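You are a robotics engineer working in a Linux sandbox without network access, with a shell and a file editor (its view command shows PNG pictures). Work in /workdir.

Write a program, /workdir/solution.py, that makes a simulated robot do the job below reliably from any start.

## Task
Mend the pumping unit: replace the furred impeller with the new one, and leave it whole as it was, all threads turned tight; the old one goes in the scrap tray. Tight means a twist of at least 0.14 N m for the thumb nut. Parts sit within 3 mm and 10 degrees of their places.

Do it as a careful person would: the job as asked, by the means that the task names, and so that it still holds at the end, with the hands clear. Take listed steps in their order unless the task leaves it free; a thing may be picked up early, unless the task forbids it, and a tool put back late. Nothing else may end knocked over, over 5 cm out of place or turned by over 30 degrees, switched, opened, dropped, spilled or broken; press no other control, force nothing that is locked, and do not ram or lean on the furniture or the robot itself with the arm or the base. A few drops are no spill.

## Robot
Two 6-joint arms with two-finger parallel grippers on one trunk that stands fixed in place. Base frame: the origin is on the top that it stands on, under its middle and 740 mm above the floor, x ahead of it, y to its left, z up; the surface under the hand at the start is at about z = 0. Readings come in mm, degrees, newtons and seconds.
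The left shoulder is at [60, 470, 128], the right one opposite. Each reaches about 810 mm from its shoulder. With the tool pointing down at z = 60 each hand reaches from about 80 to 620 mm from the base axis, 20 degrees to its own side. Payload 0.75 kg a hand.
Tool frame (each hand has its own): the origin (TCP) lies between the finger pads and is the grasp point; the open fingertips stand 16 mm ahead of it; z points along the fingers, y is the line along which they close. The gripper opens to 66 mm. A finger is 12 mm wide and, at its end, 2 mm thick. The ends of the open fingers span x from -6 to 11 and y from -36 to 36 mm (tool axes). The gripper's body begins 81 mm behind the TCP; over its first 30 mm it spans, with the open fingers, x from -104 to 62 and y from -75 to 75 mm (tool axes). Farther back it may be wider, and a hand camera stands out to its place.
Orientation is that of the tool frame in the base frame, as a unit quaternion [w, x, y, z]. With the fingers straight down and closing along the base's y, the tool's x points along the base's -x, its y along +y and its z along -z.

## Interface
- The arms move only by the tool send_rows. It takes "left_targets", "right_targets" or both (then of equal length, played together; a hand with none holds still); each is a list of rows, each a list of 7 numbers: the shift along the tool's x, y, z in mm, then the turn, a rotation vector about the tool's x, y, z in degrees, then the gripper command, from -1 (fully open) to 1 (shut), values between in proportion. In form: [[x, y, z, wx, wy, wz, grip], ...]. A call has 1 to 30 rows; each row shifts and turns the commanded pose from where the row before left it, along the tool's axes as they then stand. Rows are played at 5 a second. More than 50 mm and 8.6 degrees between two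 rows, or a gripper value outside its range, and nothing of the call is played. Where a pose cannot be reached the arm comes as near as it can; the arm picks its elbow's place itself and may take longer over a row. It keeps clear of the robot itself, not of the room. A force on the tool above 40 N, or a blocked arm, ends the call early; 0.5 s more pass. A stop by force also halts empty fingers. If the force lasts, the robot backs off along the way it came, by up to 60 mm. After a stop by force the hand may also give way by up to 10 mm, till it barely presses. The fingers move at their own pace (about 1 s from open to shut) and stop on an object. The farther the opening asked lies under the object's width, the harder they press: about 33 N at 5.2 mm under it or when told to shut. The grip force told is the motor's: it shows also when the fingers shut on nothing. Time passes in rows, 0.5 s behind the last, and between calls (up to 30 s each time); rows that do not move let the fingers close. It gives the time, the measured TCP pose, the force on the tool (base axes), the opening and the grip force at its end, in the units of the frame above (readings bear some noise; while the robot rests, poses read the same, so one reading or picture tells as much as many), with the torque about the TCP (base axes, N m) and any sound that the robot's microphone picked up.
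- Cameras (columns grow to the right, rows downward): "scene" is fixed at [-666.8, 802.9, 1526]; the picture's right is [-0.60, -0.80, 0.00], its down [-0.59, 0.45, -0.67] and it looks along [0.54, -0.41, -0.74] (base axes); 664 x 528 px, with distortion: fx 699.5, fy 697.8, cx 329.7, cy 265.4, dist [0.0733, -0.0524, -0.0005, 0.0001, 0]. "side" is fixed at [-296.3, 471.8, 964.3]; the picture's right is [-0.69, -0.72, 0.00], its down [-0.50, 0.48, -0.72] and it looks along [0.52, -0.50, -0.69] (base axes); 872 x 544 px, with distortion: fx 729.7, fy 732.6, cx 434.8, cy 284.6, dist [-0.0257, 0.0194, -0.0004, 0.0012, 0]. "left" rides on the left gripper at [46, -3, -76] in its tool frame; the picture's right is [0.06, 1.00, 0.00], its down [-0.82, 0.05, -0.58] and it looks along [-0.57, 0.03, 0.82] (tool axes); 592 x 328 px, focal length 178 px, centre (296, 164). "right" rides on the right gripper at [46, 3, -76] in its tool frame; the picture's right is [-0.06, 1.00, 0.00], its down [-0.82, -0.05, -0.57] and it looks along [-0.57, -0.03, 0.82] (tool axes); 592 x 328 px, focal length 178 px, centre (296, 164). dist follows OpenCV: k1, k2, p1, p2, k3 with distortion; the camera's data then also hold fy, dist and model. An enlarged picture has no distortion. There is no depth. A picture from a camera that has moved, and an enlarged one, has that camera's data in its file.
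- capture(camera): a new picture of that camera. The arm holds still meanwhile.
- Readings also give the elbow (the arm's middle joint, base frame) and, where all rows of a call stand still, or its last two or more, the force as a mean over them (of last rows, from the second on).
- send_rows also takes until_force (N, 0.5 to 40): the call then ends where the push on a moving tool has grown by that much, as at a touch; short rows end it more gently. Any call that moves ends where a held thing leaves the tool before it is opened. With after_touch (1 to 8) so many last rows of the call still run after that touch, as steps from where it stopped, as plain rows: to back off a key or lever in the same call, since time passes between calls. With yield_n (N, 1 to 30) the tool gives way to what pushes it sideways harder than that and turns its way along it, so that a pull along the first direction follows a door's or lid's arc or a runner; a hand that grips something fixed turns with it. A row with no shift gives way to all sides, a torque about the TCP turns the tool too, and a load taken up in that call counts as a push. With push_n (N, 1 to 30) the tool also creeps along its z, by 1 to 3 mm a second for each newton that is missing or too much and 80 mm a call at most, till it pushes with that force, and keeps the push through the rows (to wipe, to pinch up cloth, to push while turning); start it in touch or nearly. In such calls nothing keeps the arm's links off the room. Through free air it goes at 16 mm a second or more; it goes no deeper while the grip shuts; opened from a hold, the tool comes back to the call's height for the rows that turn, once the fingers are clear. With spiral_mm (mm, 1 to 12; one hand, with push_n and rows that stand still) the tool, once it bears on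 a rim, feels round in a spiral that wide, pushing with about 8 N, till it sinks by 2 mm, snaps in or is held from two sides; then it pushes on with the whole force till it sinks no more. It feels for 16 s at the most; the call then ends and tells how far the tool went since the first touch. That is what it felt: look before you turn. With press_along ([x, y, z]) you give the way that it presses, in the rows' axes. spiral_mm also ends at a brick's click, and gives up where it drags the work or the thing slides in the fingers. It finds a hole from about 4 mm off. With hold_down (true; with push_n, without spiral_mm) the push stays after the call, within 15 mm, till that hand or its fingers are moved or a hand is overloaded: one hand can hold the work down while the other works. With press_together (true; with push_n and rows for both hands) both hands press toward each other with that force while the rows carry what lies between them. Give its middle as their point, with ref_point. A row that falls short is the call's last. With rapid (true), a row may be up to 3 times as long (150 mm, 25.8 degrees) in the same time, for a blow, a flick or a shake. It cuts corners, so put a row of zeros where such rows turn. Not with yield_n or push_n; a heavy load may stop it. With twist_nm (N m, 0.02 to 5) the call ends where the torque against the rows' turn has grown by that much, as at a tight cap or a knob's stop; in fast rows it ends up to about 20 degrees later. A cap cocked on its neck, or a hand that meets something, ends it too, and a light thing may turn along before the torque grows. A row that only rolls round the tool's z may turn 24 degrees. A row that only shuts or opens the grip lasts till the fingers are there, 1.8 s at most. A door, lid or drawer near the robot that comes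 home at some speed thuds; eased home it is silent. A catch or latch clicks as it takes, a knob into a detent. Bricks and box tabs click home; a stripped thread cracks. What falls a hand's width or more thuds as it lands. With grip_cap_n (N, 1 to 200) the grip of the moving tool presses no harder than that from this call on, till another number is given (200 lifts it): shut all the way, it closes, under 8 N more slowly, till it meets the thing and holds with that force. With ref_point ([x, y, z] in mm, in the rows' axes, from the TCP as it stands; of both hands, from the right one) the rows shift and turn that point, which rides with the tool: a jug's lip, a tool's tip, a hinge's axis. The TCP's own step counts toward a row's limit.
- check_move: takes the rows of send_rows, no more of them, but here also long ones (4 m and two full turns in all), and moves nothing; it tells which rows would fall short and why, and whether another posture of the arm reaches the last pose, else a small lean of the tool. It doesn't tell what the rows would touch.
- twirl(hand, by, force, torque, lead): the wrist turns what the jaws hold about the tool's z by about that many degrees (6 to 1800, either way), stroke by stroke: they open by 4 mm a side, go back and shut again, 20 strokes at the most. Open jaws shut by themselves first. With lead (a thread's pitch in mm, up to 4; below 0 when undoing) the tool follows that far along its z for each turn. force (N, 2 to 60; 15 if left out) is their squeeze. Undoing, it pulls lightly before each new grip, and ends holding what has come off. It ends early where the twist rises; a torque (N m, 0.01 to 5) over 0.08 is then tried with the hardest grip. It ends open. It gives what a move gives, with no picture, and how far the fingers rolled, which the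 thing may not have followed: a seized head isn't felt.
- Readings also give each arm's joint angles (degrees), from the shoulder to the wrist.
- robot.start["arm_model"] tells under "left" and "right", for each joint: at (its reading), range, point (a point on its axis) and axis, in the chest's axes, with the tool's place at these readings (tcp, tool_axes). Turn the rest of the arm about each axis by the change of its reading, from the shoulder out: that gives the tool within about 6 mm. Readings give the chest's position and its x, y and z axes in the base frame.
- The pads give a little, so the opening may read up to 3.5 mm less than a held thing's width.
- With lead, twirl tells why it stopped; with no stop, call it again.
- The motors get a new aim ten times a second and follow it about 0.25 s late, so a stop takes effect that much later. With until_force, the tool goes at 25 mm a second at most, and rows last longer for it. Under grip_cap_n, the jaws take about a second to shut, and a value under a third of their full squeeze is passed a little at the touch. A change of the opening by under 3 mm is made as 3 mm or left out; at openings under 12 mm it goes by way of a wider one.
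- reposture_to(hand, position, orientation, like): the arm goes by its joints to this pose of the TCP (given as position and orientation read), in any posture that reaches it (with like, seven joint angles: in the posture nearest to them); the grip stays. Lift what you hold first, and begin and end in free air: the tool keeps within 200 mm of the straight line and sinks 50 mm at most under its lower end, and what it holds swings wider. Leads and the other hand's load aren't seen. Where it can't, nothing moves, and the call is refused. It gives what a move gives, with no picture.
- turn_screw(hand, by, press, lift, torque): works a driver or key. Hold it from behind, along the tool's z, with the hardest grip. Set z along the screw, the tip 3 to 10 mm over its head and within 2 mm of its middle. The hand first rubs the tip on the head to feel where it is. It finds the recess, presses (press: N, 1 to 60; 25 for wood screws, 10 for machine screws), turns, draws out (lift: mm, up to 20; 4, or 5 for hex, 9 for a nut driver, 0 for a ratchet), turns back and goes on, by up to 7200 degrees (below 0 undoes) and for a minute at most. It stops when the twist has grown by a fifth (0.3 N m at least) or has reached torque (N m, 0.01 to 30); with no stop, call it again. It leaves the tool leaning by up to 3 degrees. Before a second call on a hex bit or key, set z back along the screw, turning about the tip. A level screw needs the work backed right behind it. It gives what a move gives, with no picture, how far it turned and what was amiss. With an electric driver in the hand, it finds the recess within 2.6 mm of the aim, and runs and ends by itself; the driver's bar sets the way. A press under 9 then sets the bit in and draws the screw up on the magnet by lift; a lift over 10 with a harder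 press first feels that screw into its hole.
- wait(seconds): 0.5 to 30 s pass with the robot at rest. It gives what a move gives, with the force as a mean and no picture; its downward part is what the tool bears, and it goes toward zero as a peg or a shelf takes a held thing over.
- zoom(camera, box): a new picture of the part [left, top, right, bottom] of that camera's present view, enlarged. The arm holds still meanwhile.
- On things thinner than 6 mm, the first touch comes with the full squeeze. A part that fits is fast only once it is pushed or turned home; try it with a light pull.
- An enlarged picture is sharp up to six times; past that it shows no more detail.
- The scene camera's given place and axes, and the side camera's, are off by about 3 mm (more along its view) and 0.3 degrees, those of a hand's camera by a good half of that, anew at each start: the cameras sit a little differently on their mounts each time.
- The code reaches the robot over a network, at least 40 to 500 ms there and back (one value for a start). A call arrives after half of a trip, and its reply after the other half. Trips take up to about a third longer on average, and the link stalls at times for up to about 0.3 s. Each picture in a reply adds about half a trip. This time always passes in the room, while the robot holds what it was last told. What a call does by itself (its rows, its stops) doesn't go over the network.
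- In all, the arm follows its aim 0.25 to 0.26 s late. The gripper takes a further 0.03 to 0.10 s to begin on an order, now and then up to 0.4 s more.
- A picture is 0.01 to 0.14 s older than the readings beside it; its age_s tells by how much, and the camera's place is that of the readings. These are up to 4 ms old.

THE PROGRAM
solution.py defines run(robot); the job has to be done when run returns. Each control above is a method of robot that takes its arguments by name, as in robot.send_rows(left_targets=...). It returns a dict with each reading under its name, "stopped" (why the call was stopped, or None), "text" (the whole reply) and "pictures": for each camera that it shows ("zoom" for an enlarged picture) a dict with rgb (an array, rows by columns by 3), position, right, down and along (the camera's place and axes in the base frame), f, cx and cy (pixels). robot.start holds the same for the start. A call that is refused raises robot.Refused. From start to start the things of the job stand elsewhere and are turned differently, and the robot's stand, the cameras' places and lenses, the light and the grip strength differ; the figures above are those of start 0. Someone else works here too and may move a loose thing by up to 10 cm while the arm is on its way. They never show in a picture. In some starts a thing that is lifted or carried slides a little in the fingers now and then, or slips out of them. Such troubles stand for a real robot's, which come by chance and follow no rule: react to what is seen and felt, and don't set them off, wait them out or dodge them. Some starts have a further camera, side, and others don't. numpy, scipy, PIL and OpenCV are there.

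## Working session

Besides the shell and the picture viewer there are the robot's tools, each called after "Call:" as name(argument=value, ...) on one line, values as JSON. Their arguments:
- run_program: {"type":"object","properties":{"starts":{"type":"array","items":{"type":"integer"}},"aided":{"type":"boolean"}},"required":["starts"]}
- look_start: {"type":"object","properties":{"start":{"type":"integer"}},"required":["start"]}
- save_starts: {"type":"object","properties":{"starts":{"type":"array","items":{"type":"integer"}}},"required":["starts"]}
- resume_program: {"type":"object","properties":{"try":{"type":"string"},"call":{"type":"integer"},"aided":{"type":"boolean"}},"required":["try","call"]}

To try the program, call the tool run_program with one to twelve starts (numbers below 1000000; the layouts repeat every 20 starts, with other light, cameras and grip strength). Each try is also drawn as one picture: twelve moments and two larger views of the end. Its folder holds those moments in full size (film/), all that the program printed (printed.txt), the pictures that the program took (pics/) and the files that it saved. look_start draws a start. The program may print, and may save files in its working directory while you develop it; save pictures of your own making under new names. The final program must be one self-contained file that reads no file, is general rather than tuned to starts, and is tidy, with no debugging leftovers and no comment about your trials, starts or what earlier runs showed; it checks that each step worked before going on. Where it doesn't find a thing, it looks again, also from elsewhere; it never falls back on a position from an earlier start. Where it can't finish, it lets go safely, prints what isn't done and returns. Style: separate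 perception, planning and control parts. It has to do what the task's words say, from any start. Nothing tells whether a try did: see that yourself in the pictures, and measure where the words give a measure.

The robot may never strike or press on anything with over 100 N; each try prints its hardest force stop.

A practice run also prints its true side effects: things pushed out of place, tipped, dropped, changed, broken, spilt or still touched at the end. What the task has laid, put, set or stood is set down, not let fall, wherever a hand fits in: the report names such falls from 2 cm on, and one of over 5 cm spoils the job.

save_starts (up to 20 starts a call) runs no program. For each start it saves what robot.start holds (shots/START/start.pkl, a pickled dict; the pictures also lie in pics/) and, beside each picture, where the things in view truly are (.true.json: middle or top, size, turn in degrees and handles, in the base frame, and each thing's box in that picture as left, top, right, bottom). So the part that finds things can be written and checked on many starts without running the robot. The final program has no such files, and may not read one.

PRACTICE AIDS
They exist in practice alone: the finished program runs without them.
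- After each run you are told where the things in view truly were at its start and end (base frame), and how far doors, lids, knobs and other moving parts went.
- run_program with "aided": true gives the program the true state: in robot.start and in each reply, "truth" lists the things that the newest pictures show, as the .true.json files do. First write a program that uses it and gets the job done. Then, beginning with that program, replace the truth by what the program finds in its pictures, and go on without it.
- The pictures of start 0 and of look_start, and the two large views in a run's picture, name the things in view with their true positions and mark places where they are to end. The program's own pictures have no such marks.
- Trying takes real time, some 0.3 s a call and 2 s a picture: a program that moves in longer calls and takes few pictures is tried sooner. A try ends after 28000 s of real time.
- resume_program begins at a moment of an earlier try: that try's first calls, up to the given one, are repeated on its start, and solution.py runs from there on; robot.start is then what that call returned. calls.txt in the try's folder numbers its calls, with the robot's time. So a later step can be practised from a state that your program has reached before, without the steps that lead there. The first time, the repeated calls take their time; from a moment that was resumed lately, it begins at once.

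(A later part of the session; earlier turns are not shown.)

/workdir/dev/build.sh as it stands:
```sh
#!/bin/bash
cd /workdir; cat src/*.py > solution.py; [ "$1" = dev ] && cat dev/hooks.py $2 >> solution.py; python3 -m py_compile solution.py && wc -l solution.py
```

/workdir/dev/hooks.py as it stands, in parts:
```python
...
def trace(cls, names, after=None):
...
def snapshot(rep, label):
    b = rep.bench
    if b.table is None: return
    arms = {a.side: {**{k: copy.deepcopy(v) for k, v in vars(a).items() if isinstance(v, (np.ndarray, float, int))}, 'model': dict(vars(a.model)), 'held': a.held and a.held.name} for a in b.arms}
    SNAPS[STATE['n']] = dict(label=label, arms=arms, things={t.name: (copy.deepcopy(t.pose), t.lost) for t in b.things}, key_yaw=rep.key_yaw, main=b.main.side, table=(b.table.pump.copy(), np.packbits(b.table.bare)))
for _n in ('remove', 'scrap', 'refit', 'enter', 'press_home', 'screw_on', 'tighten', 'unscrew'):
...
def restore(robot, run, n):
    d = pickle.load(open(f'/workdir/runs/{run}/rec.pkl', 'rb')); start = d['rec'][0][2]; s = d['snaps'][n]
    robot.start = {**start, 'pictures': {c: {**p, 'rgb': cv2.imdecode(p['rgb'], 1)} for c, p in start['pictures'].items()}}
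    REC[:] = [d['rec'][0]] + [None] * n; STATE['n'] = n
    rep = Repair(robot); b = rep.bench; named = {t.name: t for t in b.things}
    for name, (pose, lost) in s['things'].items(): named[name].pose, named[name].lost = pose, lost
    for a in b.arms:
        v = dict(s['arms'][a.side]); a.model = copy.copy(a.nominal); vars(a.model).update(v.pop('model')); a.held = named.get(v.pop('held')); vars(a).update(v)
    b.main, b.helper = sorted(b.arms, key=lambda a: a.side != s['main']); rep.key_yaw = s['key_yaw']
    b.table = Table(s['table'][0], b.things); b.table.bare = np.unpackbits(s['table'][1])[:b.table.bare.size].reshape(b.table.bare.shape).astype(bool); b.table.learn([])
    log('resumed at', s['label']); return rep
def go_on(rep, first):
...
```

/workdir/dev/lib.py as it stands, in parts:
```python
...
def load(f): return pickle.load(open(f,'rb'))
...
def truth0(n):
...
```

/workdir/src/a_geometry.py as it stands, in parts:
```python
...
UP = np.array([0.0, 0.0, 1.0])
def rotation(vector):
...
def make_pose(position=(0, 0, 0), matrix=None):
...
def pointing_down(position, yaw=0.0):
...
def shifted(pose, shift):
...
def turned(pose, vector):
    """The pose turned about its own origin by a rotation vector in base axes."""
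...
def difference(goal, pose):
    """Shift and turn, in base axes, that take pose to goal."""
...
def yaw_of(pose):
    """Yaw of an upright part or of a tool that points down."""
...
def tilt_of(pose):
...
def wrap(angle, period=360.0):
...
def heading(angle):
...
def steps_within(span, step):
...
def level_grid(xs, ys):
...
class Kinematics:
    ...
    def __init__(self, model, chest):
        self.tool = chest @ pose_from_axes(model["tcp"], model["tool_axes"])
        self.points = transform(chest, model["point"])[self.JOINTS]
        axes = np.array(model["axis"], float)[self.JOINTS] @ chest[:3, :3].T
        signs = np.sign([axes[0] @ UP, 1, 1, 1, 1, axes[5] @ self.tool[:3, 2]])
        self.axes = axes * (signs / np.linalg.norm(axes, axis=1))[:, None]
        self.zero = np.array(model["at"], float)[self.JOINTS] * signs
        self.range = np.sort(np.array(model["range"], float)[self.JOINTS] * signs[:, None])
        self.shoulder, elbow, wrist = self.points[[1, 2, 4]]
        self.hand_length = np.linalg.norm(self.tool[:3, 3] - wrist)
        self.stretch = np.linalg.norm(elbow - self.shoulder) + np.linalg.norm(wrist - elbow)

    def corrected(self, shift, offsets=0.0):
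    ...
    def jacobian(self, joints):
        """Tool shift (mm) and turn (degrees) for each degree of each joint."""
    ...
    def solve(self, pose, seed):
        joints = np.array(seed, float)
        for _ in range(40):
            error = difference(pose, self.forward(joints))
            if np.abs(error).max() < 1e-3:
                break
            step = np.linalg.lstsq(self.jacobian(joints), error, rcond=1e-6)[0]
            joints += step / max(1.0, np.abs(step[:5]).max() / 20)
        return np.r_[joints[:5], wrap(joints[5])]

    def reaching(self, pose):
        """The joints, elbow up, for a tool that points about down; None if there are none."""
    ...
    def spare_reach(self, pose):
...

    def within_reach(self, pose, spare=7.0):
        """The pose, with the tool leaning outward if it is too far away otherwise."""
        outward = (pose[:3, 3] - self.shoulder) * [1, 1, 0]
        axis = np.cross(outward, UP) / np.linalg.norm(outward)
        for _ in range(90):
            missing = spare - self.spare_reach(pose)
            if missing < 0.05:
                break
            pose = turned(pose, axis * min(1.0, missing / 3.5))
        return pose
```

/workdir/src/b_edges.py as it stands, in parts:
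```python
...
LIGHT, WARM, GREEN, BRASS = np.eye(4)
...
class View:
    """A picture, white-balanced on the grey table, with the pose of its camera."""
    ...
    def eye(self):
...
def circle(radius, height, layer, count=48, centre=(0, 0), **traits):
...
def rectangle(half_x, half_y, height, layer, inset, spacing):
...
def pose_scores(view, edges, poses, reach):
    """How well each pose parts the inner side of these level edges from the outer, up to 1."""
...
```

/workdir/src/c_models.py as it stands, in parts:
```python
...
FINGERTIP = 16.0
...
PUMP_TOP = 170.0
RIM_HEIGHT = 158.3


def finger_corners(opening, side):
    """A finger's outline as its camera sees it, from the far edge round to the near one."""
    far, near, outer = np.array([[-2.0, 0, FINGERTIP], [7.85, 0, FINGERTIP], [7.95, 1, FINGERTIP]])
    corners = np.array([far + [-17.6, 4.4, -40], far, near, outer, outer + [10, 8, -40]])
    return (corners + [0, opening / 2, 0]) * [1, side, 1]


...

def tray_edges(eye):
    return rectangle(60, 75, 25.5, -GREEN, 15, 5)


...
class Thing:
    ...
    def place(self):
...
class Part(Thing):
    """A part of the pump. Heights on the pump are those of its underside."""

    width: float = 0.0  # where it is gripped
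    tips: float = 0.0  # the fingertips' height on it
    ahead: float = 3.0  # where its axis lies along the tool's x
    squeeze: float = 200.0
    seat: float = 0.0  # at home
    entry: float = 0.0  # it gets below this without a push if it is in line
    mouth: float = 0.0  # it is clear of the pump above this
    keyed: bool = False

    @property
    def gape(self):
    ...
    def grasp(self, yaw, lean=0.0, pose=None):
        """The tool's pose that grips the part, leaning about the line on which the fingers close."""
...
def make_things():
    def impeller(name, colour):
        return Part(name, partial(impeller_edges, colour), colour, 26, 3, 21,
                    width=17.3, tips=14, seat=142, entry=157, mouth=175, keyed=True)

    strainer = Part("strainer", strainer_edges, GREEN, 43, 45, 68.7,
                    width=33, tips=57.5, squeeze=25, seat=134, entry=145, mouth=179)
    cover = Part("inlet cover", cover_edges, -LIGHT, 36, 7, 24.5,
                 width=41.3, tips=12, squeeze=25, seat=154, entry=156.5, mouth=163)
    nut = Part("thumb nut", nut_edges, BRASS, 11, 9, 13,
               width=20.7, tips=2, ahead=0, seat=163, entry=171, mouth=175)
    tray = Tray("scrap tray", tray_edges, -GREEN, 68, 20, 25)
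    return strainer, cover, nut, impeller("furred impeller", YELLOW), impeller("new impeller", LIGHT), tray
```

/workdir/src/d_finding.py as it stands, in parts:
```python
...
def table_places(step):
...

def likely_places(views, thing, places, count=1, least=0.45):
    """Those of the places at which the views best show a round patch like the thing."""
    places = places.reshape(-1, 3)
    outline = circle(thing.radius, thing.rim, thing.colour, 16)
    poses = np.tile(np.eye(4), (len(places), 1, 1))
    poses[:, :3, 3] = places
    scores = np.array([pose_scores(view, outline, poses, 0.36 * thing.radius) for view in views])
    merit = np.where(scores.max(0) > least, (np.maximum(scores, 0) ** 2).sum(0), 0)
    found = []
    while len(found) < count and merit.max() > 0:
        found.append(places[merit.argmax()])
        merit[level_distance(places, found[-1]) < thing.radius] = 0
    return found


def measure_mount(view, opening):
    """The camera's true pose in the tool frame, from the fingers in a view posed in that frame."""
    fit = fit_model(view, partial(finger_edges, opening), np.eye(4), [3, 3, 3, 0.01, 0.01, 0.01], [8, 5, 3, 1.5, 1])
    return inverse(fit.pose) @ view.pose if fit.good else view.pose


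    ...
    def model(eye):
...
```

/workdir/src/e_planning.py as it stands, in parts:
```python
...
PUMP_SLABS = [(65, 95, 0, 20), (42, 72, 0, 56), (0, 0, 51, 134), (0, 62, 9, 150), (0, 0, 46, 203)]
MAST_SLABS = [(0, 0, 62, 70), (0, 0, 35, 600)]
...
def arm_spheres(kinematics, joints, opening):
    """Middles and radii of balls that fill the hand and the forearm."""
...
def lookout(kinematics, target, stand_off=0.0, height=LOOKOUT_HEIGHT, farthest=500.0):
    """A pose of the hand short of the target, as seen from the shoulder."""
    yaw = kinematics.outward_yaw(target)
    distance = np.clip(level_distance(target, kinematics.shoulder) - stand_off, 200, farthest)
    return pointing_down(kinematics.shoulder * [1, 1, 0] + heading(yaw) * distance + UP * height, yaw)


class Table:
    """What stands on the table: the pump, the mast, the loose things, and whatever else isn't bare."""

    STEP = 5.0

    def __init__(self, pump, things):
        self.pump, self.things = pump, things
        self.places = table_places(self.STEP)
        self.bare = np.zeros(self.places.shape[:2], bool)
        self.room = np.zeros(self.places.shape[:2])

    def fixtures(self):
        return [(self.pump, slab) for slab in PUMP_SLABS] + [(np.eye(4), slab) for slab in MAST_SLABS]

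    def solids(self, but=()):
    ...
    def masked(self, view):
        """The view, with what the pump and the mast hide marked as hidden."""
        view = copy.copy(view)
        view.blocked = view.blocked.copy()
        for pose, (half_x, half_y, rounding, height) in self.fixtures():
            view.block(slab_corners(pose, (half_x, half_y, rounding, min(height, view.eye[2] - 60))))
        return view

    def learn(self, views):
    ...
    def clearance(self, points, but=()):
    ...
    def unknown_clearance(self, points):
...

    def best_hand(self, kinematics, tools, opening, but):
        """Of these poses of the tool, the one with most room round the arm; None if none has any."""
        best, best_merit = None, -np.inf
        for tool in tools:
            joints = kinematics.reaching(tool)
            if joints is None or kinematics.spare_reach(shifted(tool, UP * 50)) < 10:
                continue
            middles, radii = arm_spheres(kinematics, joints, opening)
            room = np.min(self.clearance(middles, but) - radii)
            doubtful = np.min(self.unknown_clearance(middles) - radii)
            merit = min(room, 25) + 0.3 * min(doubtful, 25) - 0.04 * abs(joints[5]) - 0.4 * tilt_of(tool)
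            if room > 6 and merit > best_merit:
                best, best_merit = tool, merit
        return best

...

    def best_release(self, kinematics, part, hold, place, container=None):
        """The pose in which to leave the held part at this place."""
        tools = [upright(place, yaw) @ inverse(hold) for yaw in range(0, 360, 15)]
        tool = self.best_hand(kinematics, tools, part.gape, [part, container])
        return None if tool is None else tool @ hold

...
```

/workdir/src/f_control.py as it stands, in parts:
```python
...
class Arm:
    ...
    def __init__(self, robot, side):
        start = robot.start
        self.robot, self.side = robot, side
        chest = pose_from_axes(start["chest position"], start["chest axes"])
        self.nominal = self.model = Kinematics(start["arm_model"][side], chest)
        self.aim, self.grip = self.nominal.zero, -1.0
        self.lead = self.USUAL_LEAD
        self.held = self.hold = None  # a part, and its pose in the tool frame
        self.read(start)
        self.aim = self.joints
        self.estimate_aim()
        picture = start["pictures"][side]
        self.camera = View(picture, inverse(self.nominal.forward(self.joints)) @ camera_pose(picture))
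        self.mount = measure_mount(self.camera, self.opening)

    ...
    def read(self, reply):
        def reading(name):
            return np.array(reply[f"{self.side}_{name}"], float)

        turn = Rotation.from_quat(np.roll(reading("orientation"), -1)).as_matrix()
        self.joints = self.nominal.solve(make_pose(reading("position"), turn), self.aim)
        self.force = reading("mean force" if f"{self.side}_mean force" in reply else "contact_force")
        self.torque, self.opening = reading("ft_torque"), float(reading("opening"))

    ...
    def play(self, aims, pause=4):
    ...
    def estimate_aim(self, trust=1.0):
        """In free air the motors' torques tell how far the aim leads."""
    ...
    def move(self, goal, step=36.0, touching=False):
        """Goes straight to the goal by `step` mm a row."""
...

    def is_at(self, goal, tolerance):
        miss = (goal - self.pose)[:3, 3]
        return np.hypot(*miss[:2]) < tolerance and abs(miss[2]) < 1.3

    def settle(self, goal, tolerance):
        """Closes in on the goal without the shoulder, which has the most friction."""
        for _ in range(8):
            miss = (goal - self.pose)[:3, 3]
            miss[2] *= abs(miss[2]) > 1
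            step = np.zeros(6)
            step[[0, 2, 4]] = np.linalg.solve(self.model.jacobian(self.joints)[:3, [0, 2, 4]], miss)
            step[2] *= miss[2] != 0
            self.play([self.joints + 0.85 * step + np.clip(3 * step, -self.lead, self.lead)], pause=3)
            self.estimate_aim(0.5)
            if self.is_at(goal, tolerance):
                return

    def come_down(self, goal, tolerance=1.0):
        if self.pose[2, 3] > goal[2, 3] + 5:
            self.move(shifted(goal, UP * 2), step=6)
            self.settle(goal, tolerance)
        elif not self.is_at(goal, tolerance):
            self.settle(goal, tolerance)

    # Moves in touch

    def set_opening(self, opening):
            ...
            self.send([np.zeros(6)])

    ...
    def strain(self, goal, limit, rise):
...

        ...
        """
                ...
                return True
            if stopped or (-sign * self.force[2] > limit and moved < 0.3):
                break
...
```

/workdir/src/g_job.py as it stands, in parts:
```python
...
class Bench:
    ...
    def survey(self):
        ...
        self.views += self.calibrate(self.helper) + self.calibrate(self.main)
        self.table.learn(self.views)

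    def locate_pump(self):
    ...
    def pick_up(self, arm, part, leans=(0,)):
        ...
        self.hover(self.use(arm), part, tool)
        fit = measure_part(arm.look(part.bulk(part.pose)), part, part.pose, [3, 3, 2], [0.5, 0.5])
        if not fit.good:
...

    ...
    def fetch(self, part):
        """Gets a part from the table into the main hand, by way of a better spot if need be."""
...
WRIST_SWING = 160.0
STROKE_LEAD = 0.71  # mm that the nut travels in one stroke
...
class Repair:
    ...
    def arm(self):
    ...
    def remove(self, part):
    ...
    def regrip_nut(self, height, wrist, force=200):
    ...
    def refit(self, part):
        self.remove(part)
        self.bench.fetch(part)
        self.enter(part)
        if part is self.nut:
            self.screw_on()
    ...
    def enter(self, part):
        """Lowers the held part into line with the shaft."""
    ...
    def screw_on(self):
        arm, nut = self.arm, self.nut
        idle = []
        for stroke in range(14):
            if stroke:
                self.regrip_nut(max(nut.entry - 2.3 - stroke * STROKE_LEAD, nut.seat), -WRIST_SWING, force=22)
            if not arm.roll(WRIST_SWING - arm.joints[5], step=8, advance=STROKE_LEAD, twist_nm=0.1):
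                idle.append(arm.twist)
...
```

View /workdir/pics/m.png

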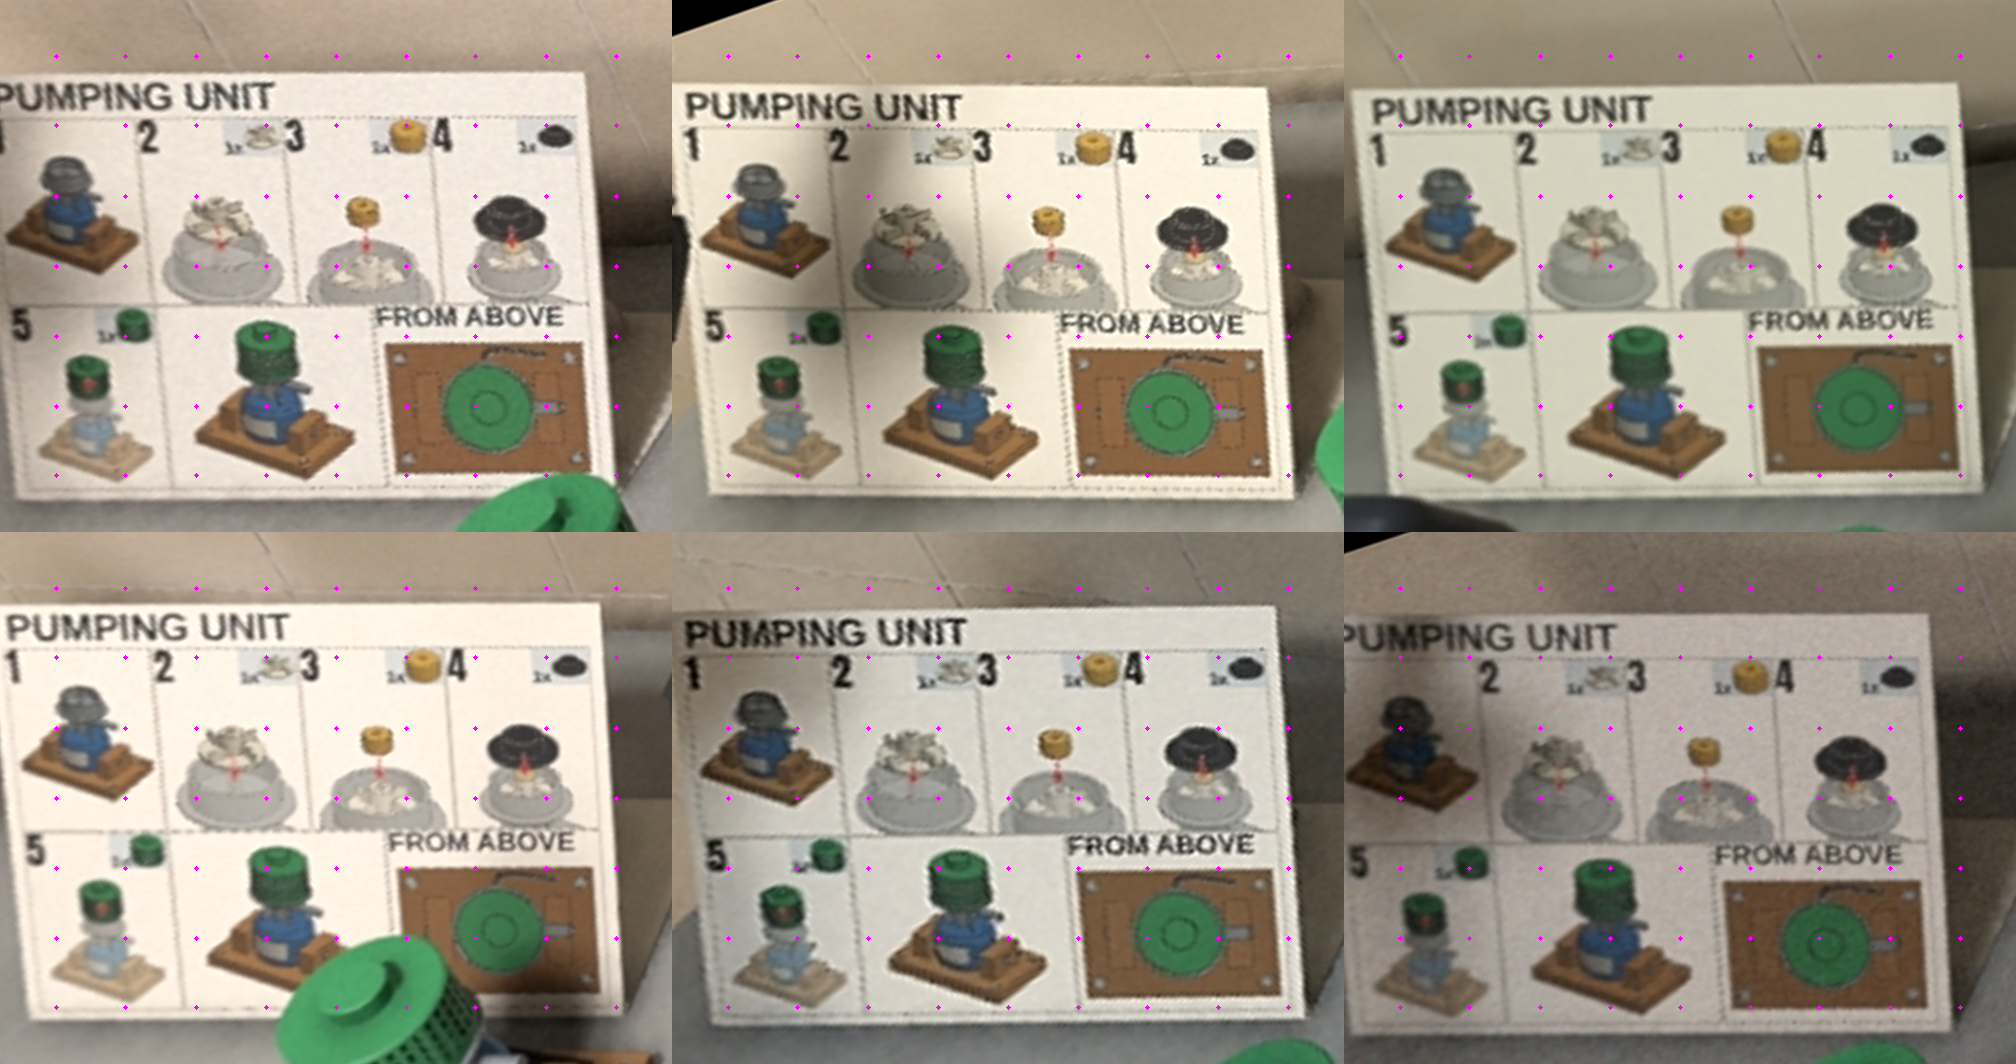

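```bash
cd /workdir; sed -i 's/P=upright.*/P=upright([*t["centre"][:2],0],t["yaw"])@make_pose([0,-96.5,0],rotation([63,0,0]))@make_pose([0,150,0])/' dev/t22.py; python3 dev/t22.py; cp -r src dev/src_035
```

```text
(no output)
```

View /workdir/pics/m.png

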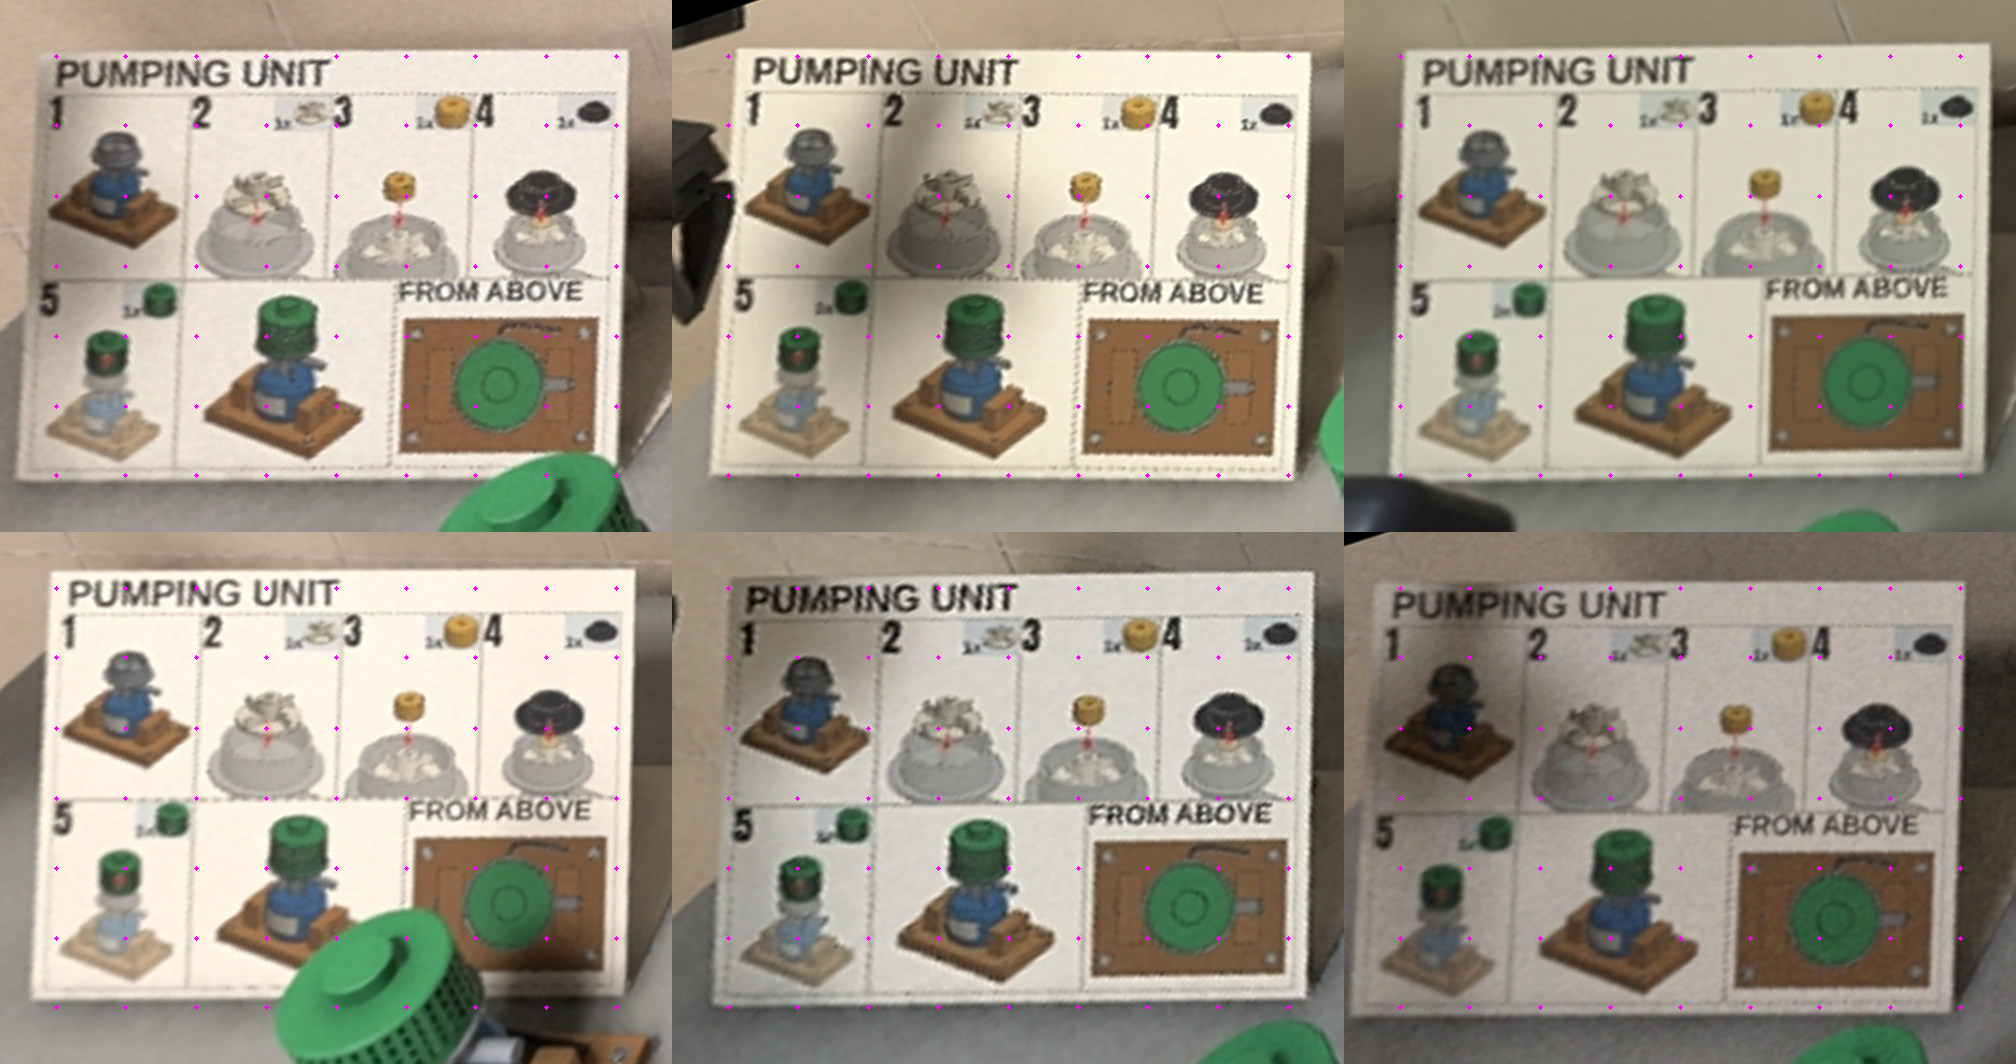

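```bash
cd /workdir; python3 - <<'E'
import re
def sub(f,a,b,n=1):
    p='src/'+f; s=open(p).read(); assert s.count(a)>=1,(f,a); assert n==0 or s.count(a)==n,(f,a,s.count(a)); open(p,'w').write(s.replace(a,b))
# kinematics: branch
sub('a_geometry.py','''        signs = np.sign([axes[0] @ UP, 1, 1, 1, 1, axes[5] @ self.tool[:3, 2]])
        self.axes = axes * (signs / np.linalg.norm(axes, axis=1))[:, None]
        self.zero = np.array(model["at"], float)[self.JOINTS] * signs
        self.range = np.sort(np.array(model["range"], float)[self.JOINTS] * signs[:, None])
        self.shoulder, elbow, wrist = self.points[[1, 2, 4]]
        self.hand_length = np.linalg.norm(self.tool[:3, 3] - wrist)
        self.stretch = np.linalg.norm(elbow - self.shoulder) + np.linalg.norm(wrist - elbow)
''','''        self.signs = np.sign([axes[0] @ UP, 1, 1, 1, 1, axes[5] @ self.tool[:3, 2]])
        self.axes = axes * (self.signs / np.linalg.norm(axes, axis=1))[:, None]
        self.zero = self.joints_from(model["at"])
        self.range = np.sort(np.array(model["range"], float)[self.JOINTS] * self.signs[:, None])
        self.shoulder, elbow, wrist = self.points[[1, 2, 4]]
        upper_arm, forearm = elbow - self.shoulder, wrist - elbow
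        self.hand_length = np.linalg.norm(self.tool[:3, 3] - wrist)
        self.stretch = np.linalg.norm(upper_arm) + np.linalg.norm(forearm)
        bend = np.degrees(np.arctan2(np.linalg.norm(np.cross(upper_arm, forearm)), upper_arm @ forearm))
        self.straight_elbow = self.zero[2] - bend

    def joints_from(self, readings):
        return np.array(readings, float)[self.JOINTS] * self.signs
''')
sub('a_geometry.py','''            joints += step / max(1.0, np.abs(step[:5]).max() / 20)
''','''            joints += step / max(1.0, np.abs(step[:5]).max() / 20)
            joints[2] = max(joints[2], self.straight_elbow + 3)
''')
sub('a_geometry.py','def within_reach(self, pose, spare=7.0):','def within_reach(self, pose, spare=10.0):')
sub('f_control.py','''make_pose(reading("position"), turn), self.aim)''','''make_pose(reading("position"), turn), self.nominal.joints_from(reading("joint angles")))''')
sub('f_control.py','''        self.aim, self.grip = self.nominal.zero, -1.0
        self.lead = self.USUAL_LEAD
''','''        self.grip, self.lead = -1.0, self.USUAL_LEAD
''')
s=open('src/f_control.py').read()
a=s.index('    def is_at(self'); b=s.index('    # Moves in touch')
s=s[:a]+'''    def settle(self, goal, tolerance):
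        """Closes in on the goal as far as that goes without the shoulder, which has the most friction."""
        weights, used = np.array([1, 1, 0.5, 0.6, 0.6, 0]), [0, 2, 4]
        for _ in range(6):
            slopes = self.model.jacobian(self.joints) * weights[:, None]
            step = np.zeros(6)
            step[used] = np.linalg.lstsq(slopes[:, used], difference(goal, self.pose) * weights, rcond=None)[0]
            if np.linalg.norm(slopes @ step) < tolerance:
                return
            self.play([self.joints + 0.85 * step + np.clip(3 * step, -self.lead, self.lead)], pause=3)
            self.estimate_aim(0.5)

    def come_down(self, goal, tolerance=1.0):
        if self.pose[2, 3] > goal[2, 3] + 8:
            self.move(shifted(goal, UP), step=6)
        for _ in range(2):
            miss = difference(goal, self.pose)
            if abs(miss[2]) > 2.2 or np.linalg.norm(miss[3:5]) > 1.8:
                self.move(goal, step=2)
        self.settle(goal, tolerance)

'''+s[b:]
open('src/f_control.py','w').write(s)
sub('f_control.py','moved < 0.3','moved < 0.6')
# fingers, nut
sub('c_models.py','[[-2.0, 0, FINGERTIP], [7.85, 0, FINGERTIP], [7.95, 1, FINGERTIP]]','[[-1.1, 0, FINGERTIP], [8.75, 0, FINGERTIP], [8.85, 1, FINGERTIP]]')
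sub('c_models.py','ahead: float = 3.0','ahead: float = 3.8')
sub('c_models.py','width=20.7, tips=2, ahead=0,','width=20.7, tips=3.5, ahead=0.5,')
sub('g_job.py','part, part.pose, [3, 3, 2], [0.5, 0.5])','part, part.pose, [3, 3, 0.3], [0.5, 0.5])')
# leaflet
sub('c_models.py','''def tray_edges(eye):''','''def leaflet_edges():
    """The card, its brown panel with the green disc, and the largest green picture."""
    panel = rectangle(69, 48, 0, WARM - LIGHT, 12, 20)
    panel.points += [130, -88, 0]
    discs = circle(31, 0, GREEN, 10, (130, -86)) + circle(21, 0, GREEN, 6, (-22, -46))
    return rectangle(*LEAFLET_SLAB[:2], 0, LIGHT, 15, 50) + panel + discs


def tray_edges(eye):''')
sub('c_models.py','''RIM_HEIGHT = 158.3
''','''RIM_HEIGHT = 158.3
LEAFLET_FACE = make_pose(UP * 132, rotation([60, 0, 0]))
LEAFLET_SLAB = (210, 152, 0, 0)
''')
sub('d_finding.py','''def likely_places(views, thing, places, count=1, least=0.45):''','''def merits(views, edges, poses, reach, least):
    """How well the views together show these edges in each pose; 0 unless one of them scores `least`."""
    scores = np.array([pose_scores(view, edges, poses, reach) for view in views])
    return np.where(scores.max(0) > least, (np.maximum(scores, 0) ** 2).sum(0), 0)


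def poses_at(places, pose):
    poses = np.tile(pose, (places.size // 3, 1, 1))
    poses[:, :3, 3] += places.reshape(-1, 3)
    return poses


def likely_places(views, thing, places, count=1):''')
sub('d_finding.py','''    poses = np.tile(np.eye(4), (len(places), 1, 1))
    poses[:, :3, 3] = places
    scores = np.array([pose_scores(view, outline, poses, 0.36 * thing.radius) for view in views])
    merit = np.where(scores.max(0) > least, (np.maximum(scores, 0) ** 2).sum(0), 0)
''','''    merit = merits(views, outline, poses_at(places, np.eye(4)), 0.36 * thing.radius, 0.45)
''')
sub('d_finding.py','''def measure_mount(''','''def find_leaflet(views):
    """The pose of the face of the leaflet, which leans on its stand and faces the robot; or None."""
    face, places = turned(LEAFLET_FACE, UP * -90), table_places(16)
    for turns, reach, least in ((steps_within(40, 8), 20, 0.2), (steps_within(8, 2), 8, 0.35)):
        poses = np.vstack([poses_at(places, turned(face, UP * turn)) for turn in turns])
        merit = merits(views, leaflet_edges(), poses, reach, least)
        face, places = poses[merit.argmax()], level_grid(steps_within(24, 4), steps_within(24, 4))
    return face if merit.max() > 0 else None


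def measure_mount(''')
sub('e_planning.py','''    """What stands on the table: the pump, the mast, the loose things, and whatever else isn't bare."""''','''    """What stands on the table: pump, mast, leaflet, the loose things, and whatever else isn't bare."""''')
sub('e_planning.py','''        self.pump, self.things = pump, things
''','''        self.pump, self.things, self.leaflet = pump, things, None
''')
sub('e_planning.py','''        return [(self.pump, slab) for slab in PUMP_SLABS] + [(np.eye(4), slab) for slab in MAST_SLABS]
''','''        leaflet = [] if self.leaflet is None else [(self.leaflet, LEAFLET_SLAB)]
        return [(self.pump, slab) for slab in PUMP_SLABS] + [(np.eye(4), slab) for slab in MAST_SLABS] + leaflet
''')
sub('e_planning.py','what the pump and the mast hide','what the fixtures hide')
sub('e_planning.py','''    return pointing_down(kinematics.shoulder * [1, 1, 0] + heading(yaw) * distance + UP * height, yaw)
''','''    place = kinematics.shoulder * [1, 1, 0] + heading(yaw) * distance + UP * height
    return kinematics.within_reach(pointing_down(place, yaw), spare=18)
''')
s=open('src/e_planning.py').read()
a=s.index('    def best_hand('); b=s.index('    def best_release(')
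s=s[:a]+'''    def hand_merit(self, kinematics, tool, opening, but):
        """Room round the arm counts for a pose of the tool, and roll and lean against it."""
        joints = kinematics.reaching(tool)
        if joints is None or kinematics.spare_reach(shifted(tool, UP * 50)) < 12:
            return -np.inf
        middles, radii = arm_spheres(kinematics, joints, opening)
        room = np.min(self.clearance(middles, but) - radii)
        doubtful = np.min(self.unknown_clearance(middles) - radii)
        merit = min(room, 25) + 0.3 * min(doubtful, 25) - 0.04 * abs(joints[5]) - 0.4 * tilt_of(tool)
        return merit if room > 6 else -np.inf

    def best_hand(self, kinematics, tools, opening, but, drawbacks=0.0):
        merit = np.array([self.hand_merit(kinematics, tool, opening, but) for tool in tools]) - drawbacks
        return tools[merit.argmax()] if np.isfinite(merit.max()) else None

    def best_grasp(self, kinematics, part, leans=(0,), pose=None):
        """A grasp of the part, or None; on an impeller the fingers had better go between the vanes."""
        pose = part.pose if pose is None else pose
        ways = np.array(list(itertools.product(range(0, 360, 15), leans)))
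        tools = [part.grasp(yaw_of(pose) + yaw, lean, pose) for yaw, lean in ways]
        drawbacks = 0.15 * part.keyed * np.abs(wrap(ways[:, 0] - 45, 90))
        return self.best_hand(kinematics, tools, part.gape, [part], drawbacks)

'''+s[b:]
open('src/e_planning.py','w').write(s)
sub('g_job.py','''        self.table.learn(self.views)
''','''        self.table.leaflet = find_leaflet(self.views)
        self.table.learn(self.views)
''')
E
cat > dev/t23.py <<'E'
import sys; sys.path.insert(0,'dev')
from lib import *
for n in range(20):
    s=load(f'shots/{n}/start.pkl'); t=truth0(n).get('leaflet')
    out=[]
    for cams in (['scene'],['scene','side']):
        vs=[View(s['pictures'][c]) for c in cams if c in s['pictures']]; t0=time.time(); f=find_leaflet(vs)
        if f is None: out.append('none'); continue
        yaw=np.degrees(np.arctan2(f[1,0],f[0,0])); c=f[:3,3]+heading(yaw+90)*20
        out.append(f"{c[:2]} {yaw:.0f} sc {max(pose_scores(v,leaflet_edges(),[f],8)[0] for v in vs):.2f}")
    print(n,out,t and (t['centre'][:2],t['yaw']),round(time.time()-t0,1))
E
python3 dev/t23.py
```

```text
0 ['[435.95 325.4 ] -86 sc 0.79', '[435.95 329.4 ] -86 sc 0.80'] ([431.0, 332.0], -85.0) 3.5
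1 ['[503.41 484.84] -76 sc 0.82', '[499.41 476.84] -76 sc 0.89'] ([495.0, 480.0], -75.0) 3.6
2 ['[515.89 353.91] -96 sc 0.84', '[515.89 353.91] -96 sc 0.84'] ([516.0, 339.0], -97.0) 3.7
3 ['[439.7  476.53] -100 sc 0.78', '[443.7  476.53] -100 sc 0.76'] ([446.0, 476.0], -101.0) 4.0
4 ['[407.99 404.7 ] -88 sc 0.76', '[407.99 404.7 ] -88 sc 0.76'] ([404.0, 398.0], -88.0) 3.3
5 ['[455.7  348.53] -100 sc 0.60', '[455.7  348.53] -100 sc 0.60'] ([453.0, 352.0], -97.0) 3.2
6 ['[531.41 459.16] -104 sc 0.95', '[527.41 463.16] -104 sc 0.90'] None 3.6
7 ['[487.89 466.09] -84 sc 0.82', '[487.89 462.09] -84 sc 0.75'] ([487.0, 462.0], -84.0) 3.6
8 ['[419.81 354.78] -82 sc 0.81', '[419.81 354.78] -82 sc 0.81'] ([416.0, 348.0], -82.0) 3.5
9 ['[487.89 457.91] -96 sc 0.93', '[483.89 453.91] -96 sc 0.83'] ([489.0, 454.0], -95.0) 3.3
10 ['[523.7  316.53] -100 sc 0.83', '[523.81 333.22] -98 sc 0.82'] ([524.0, 327.0], -99.0) 3.4
11 ['[456. 396.] -90 sc 0.81', '[456. 396.] -90 sc 0.81'] ([461.0, 378.0], -90.0) 3.4
12 ['[416. 304.] -90 sc 0.48', '[416. 304.] -90 sc 0.48'] ([424.0, 301.0], -89.0) 3.3
13 ['[567.02 137.82] -108 sc 0.76', '[558.79 125.16] -110 sc 0.84'] None 3.3
14 ['[531.95 169.4 ] -86 sc 0.93', '[527.95 165.4 ] -86 sc 0.83'] None 3.3
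15 ['[503.81 310.78] -82 sc 0.61', '[507.81 314.78] -82 sc 0.84'] ([506.0, 315.0], -81.0) 3.1
16 ['[451.7  228.53] -100 sc 0.96', '[455.7  232.53] -100 sc 0.91'] ([456.0, 231.0], -101.0) 3.1
17 ['[491.23 418.49] -106 sc 0.63', '[495.23 414.49] -106 sc 0.82'] ([493.0, 420.0], -105.0) 3.3
18 ['[447.99 168.7 ] -88 sc 0.83', '[440. 156.] -90 sc 0.77'] ([439.0, 155.0], -89.0) 3.1
19 ['[519.02 442.18] -72 sc 0.80', '[503.02 442.18] -72 sc 0.93'] None 3.5
```

```bash
cd /workdir; cat > dev/ed.py <<'E'
def sub(f,a,b,n=1):
    p='/workdir/'+(f if '/' in f else 'src/'+f); s=open(p).read(); assert s.count(a)>=1,(f,a); assert n==0 or s.count(a)==n,(f,a,s.count(a)); open(p,'w').write(s.replace(a,b))
def between(f,start,end,new):
    p='/workdir/src/'+f; s=open(p).read(); a=s.index(start); b=s.index(end,a) if end else len(s); open(p,'w').write(s[:a]+new+s[b:])
E
python3 - <<'E'
import sys; sys.path.insert(0,'dev')
from ed import *
sub('g_job.py','''        self.remove(part)
        self.bench.fetch(part)
        self.enter(part)
''','''        fell = part.lost
        self.trace(part)
        if part.lies_about or not fell:
            self.remove(part)
            self.bench.fetch(part)
            self.enter(part)
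''')
sub('g_job.py','''        idle = []
        for stroke in range(14):
            if stroke:
                self.regrip_nut(max(nut.entry - 2.3 - stroke * STROKE_LEAD, nut.seat), -WRIST_SWING, force=22)
''','''        start, idle = nut.entry - 2.3 if arm.held else nut.place[2], []
        for stroke in range(14):
            if stroke or not arm.held:
                self.regrip_nut(max(start - stroke * STROKE_LEAD, nut.seat), -WRIST_SWING, force=22)
''')
sub('dev/hooks.py',"np.packbits(b.table.bare)))","np.packbits(b.table.bare)), leaflet=b.table.leaflet)")
sub('dev/hooks.py',"b.table.learn([])","b.table.leaflet = s.get('leaflet'); b.table.learn([])")
sub('dev/hooks.py',"'model': dict(vars(a.model))","'model': dict(vars(a.model))")
E
cat > dev/x3.py <<'E'
def _run(robot):
    rep = restore(robot, '035_start9', 268)
    for a in rep.bench.arms: a.mount = shifted(a.mount, [0.9, 0, 0])
    go_on(rep, 6)
E
dev/build.sh dev dev/x3.py
```

```text
1796 solution.py
```

Call:
resume_program(try="035_start9", call=268, aided=true)

```text
start 9: the program ran to its end; ended at 903 s after 165 calls; force stops 3, the hardest at 44 N; side effects: none; picture: runs/036_start9/film.png
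truly, at the start (base frame, mm): new impeller middle [187.0, -16.0, 11.0], turned -19.0 degrees; inlet cover middle [300.0, 100.0, 166.0], turned -90.0 degrees; strainer middle [300.0, 100.0, 168.0], turned -90.0 degrees; scrap top [322.0, -190.0, 4.0], turned -61.0 degrees; leaflet middle [489.0, 454.0, 133.0], turned -95.0 degrees; scrap tray middle [322.0, -190.0, 13.0], turned -61.0 degrees
truly, at the end (base frame, mm): new impeller middle [300.0, 100.0, 153.0], turned 1.0 degrees; thumb nut middle [300.0, 100.0, 170.0], turned -17.0 degrees; inlet cover middle [300.0, 100.0, 166.0], turned -90.0 degrees; strainer middle [300.0, 100.0, 168.0], turned -91.0 degrees; furred impeller middle [341.0, -198.0, 15.0], turned 180.0 degrees; scrap top [322.0, -190.0, 4.0], turned -61.0 degrees; leaflet middle [489.0, 454.0, 133.0], turned -95.0 degrees; scrap tray middle [322.0, -190.0, 13.0], turned -61.0 degrees
left: []
calls 433 sim 902.5 real 390 cpu 7
```

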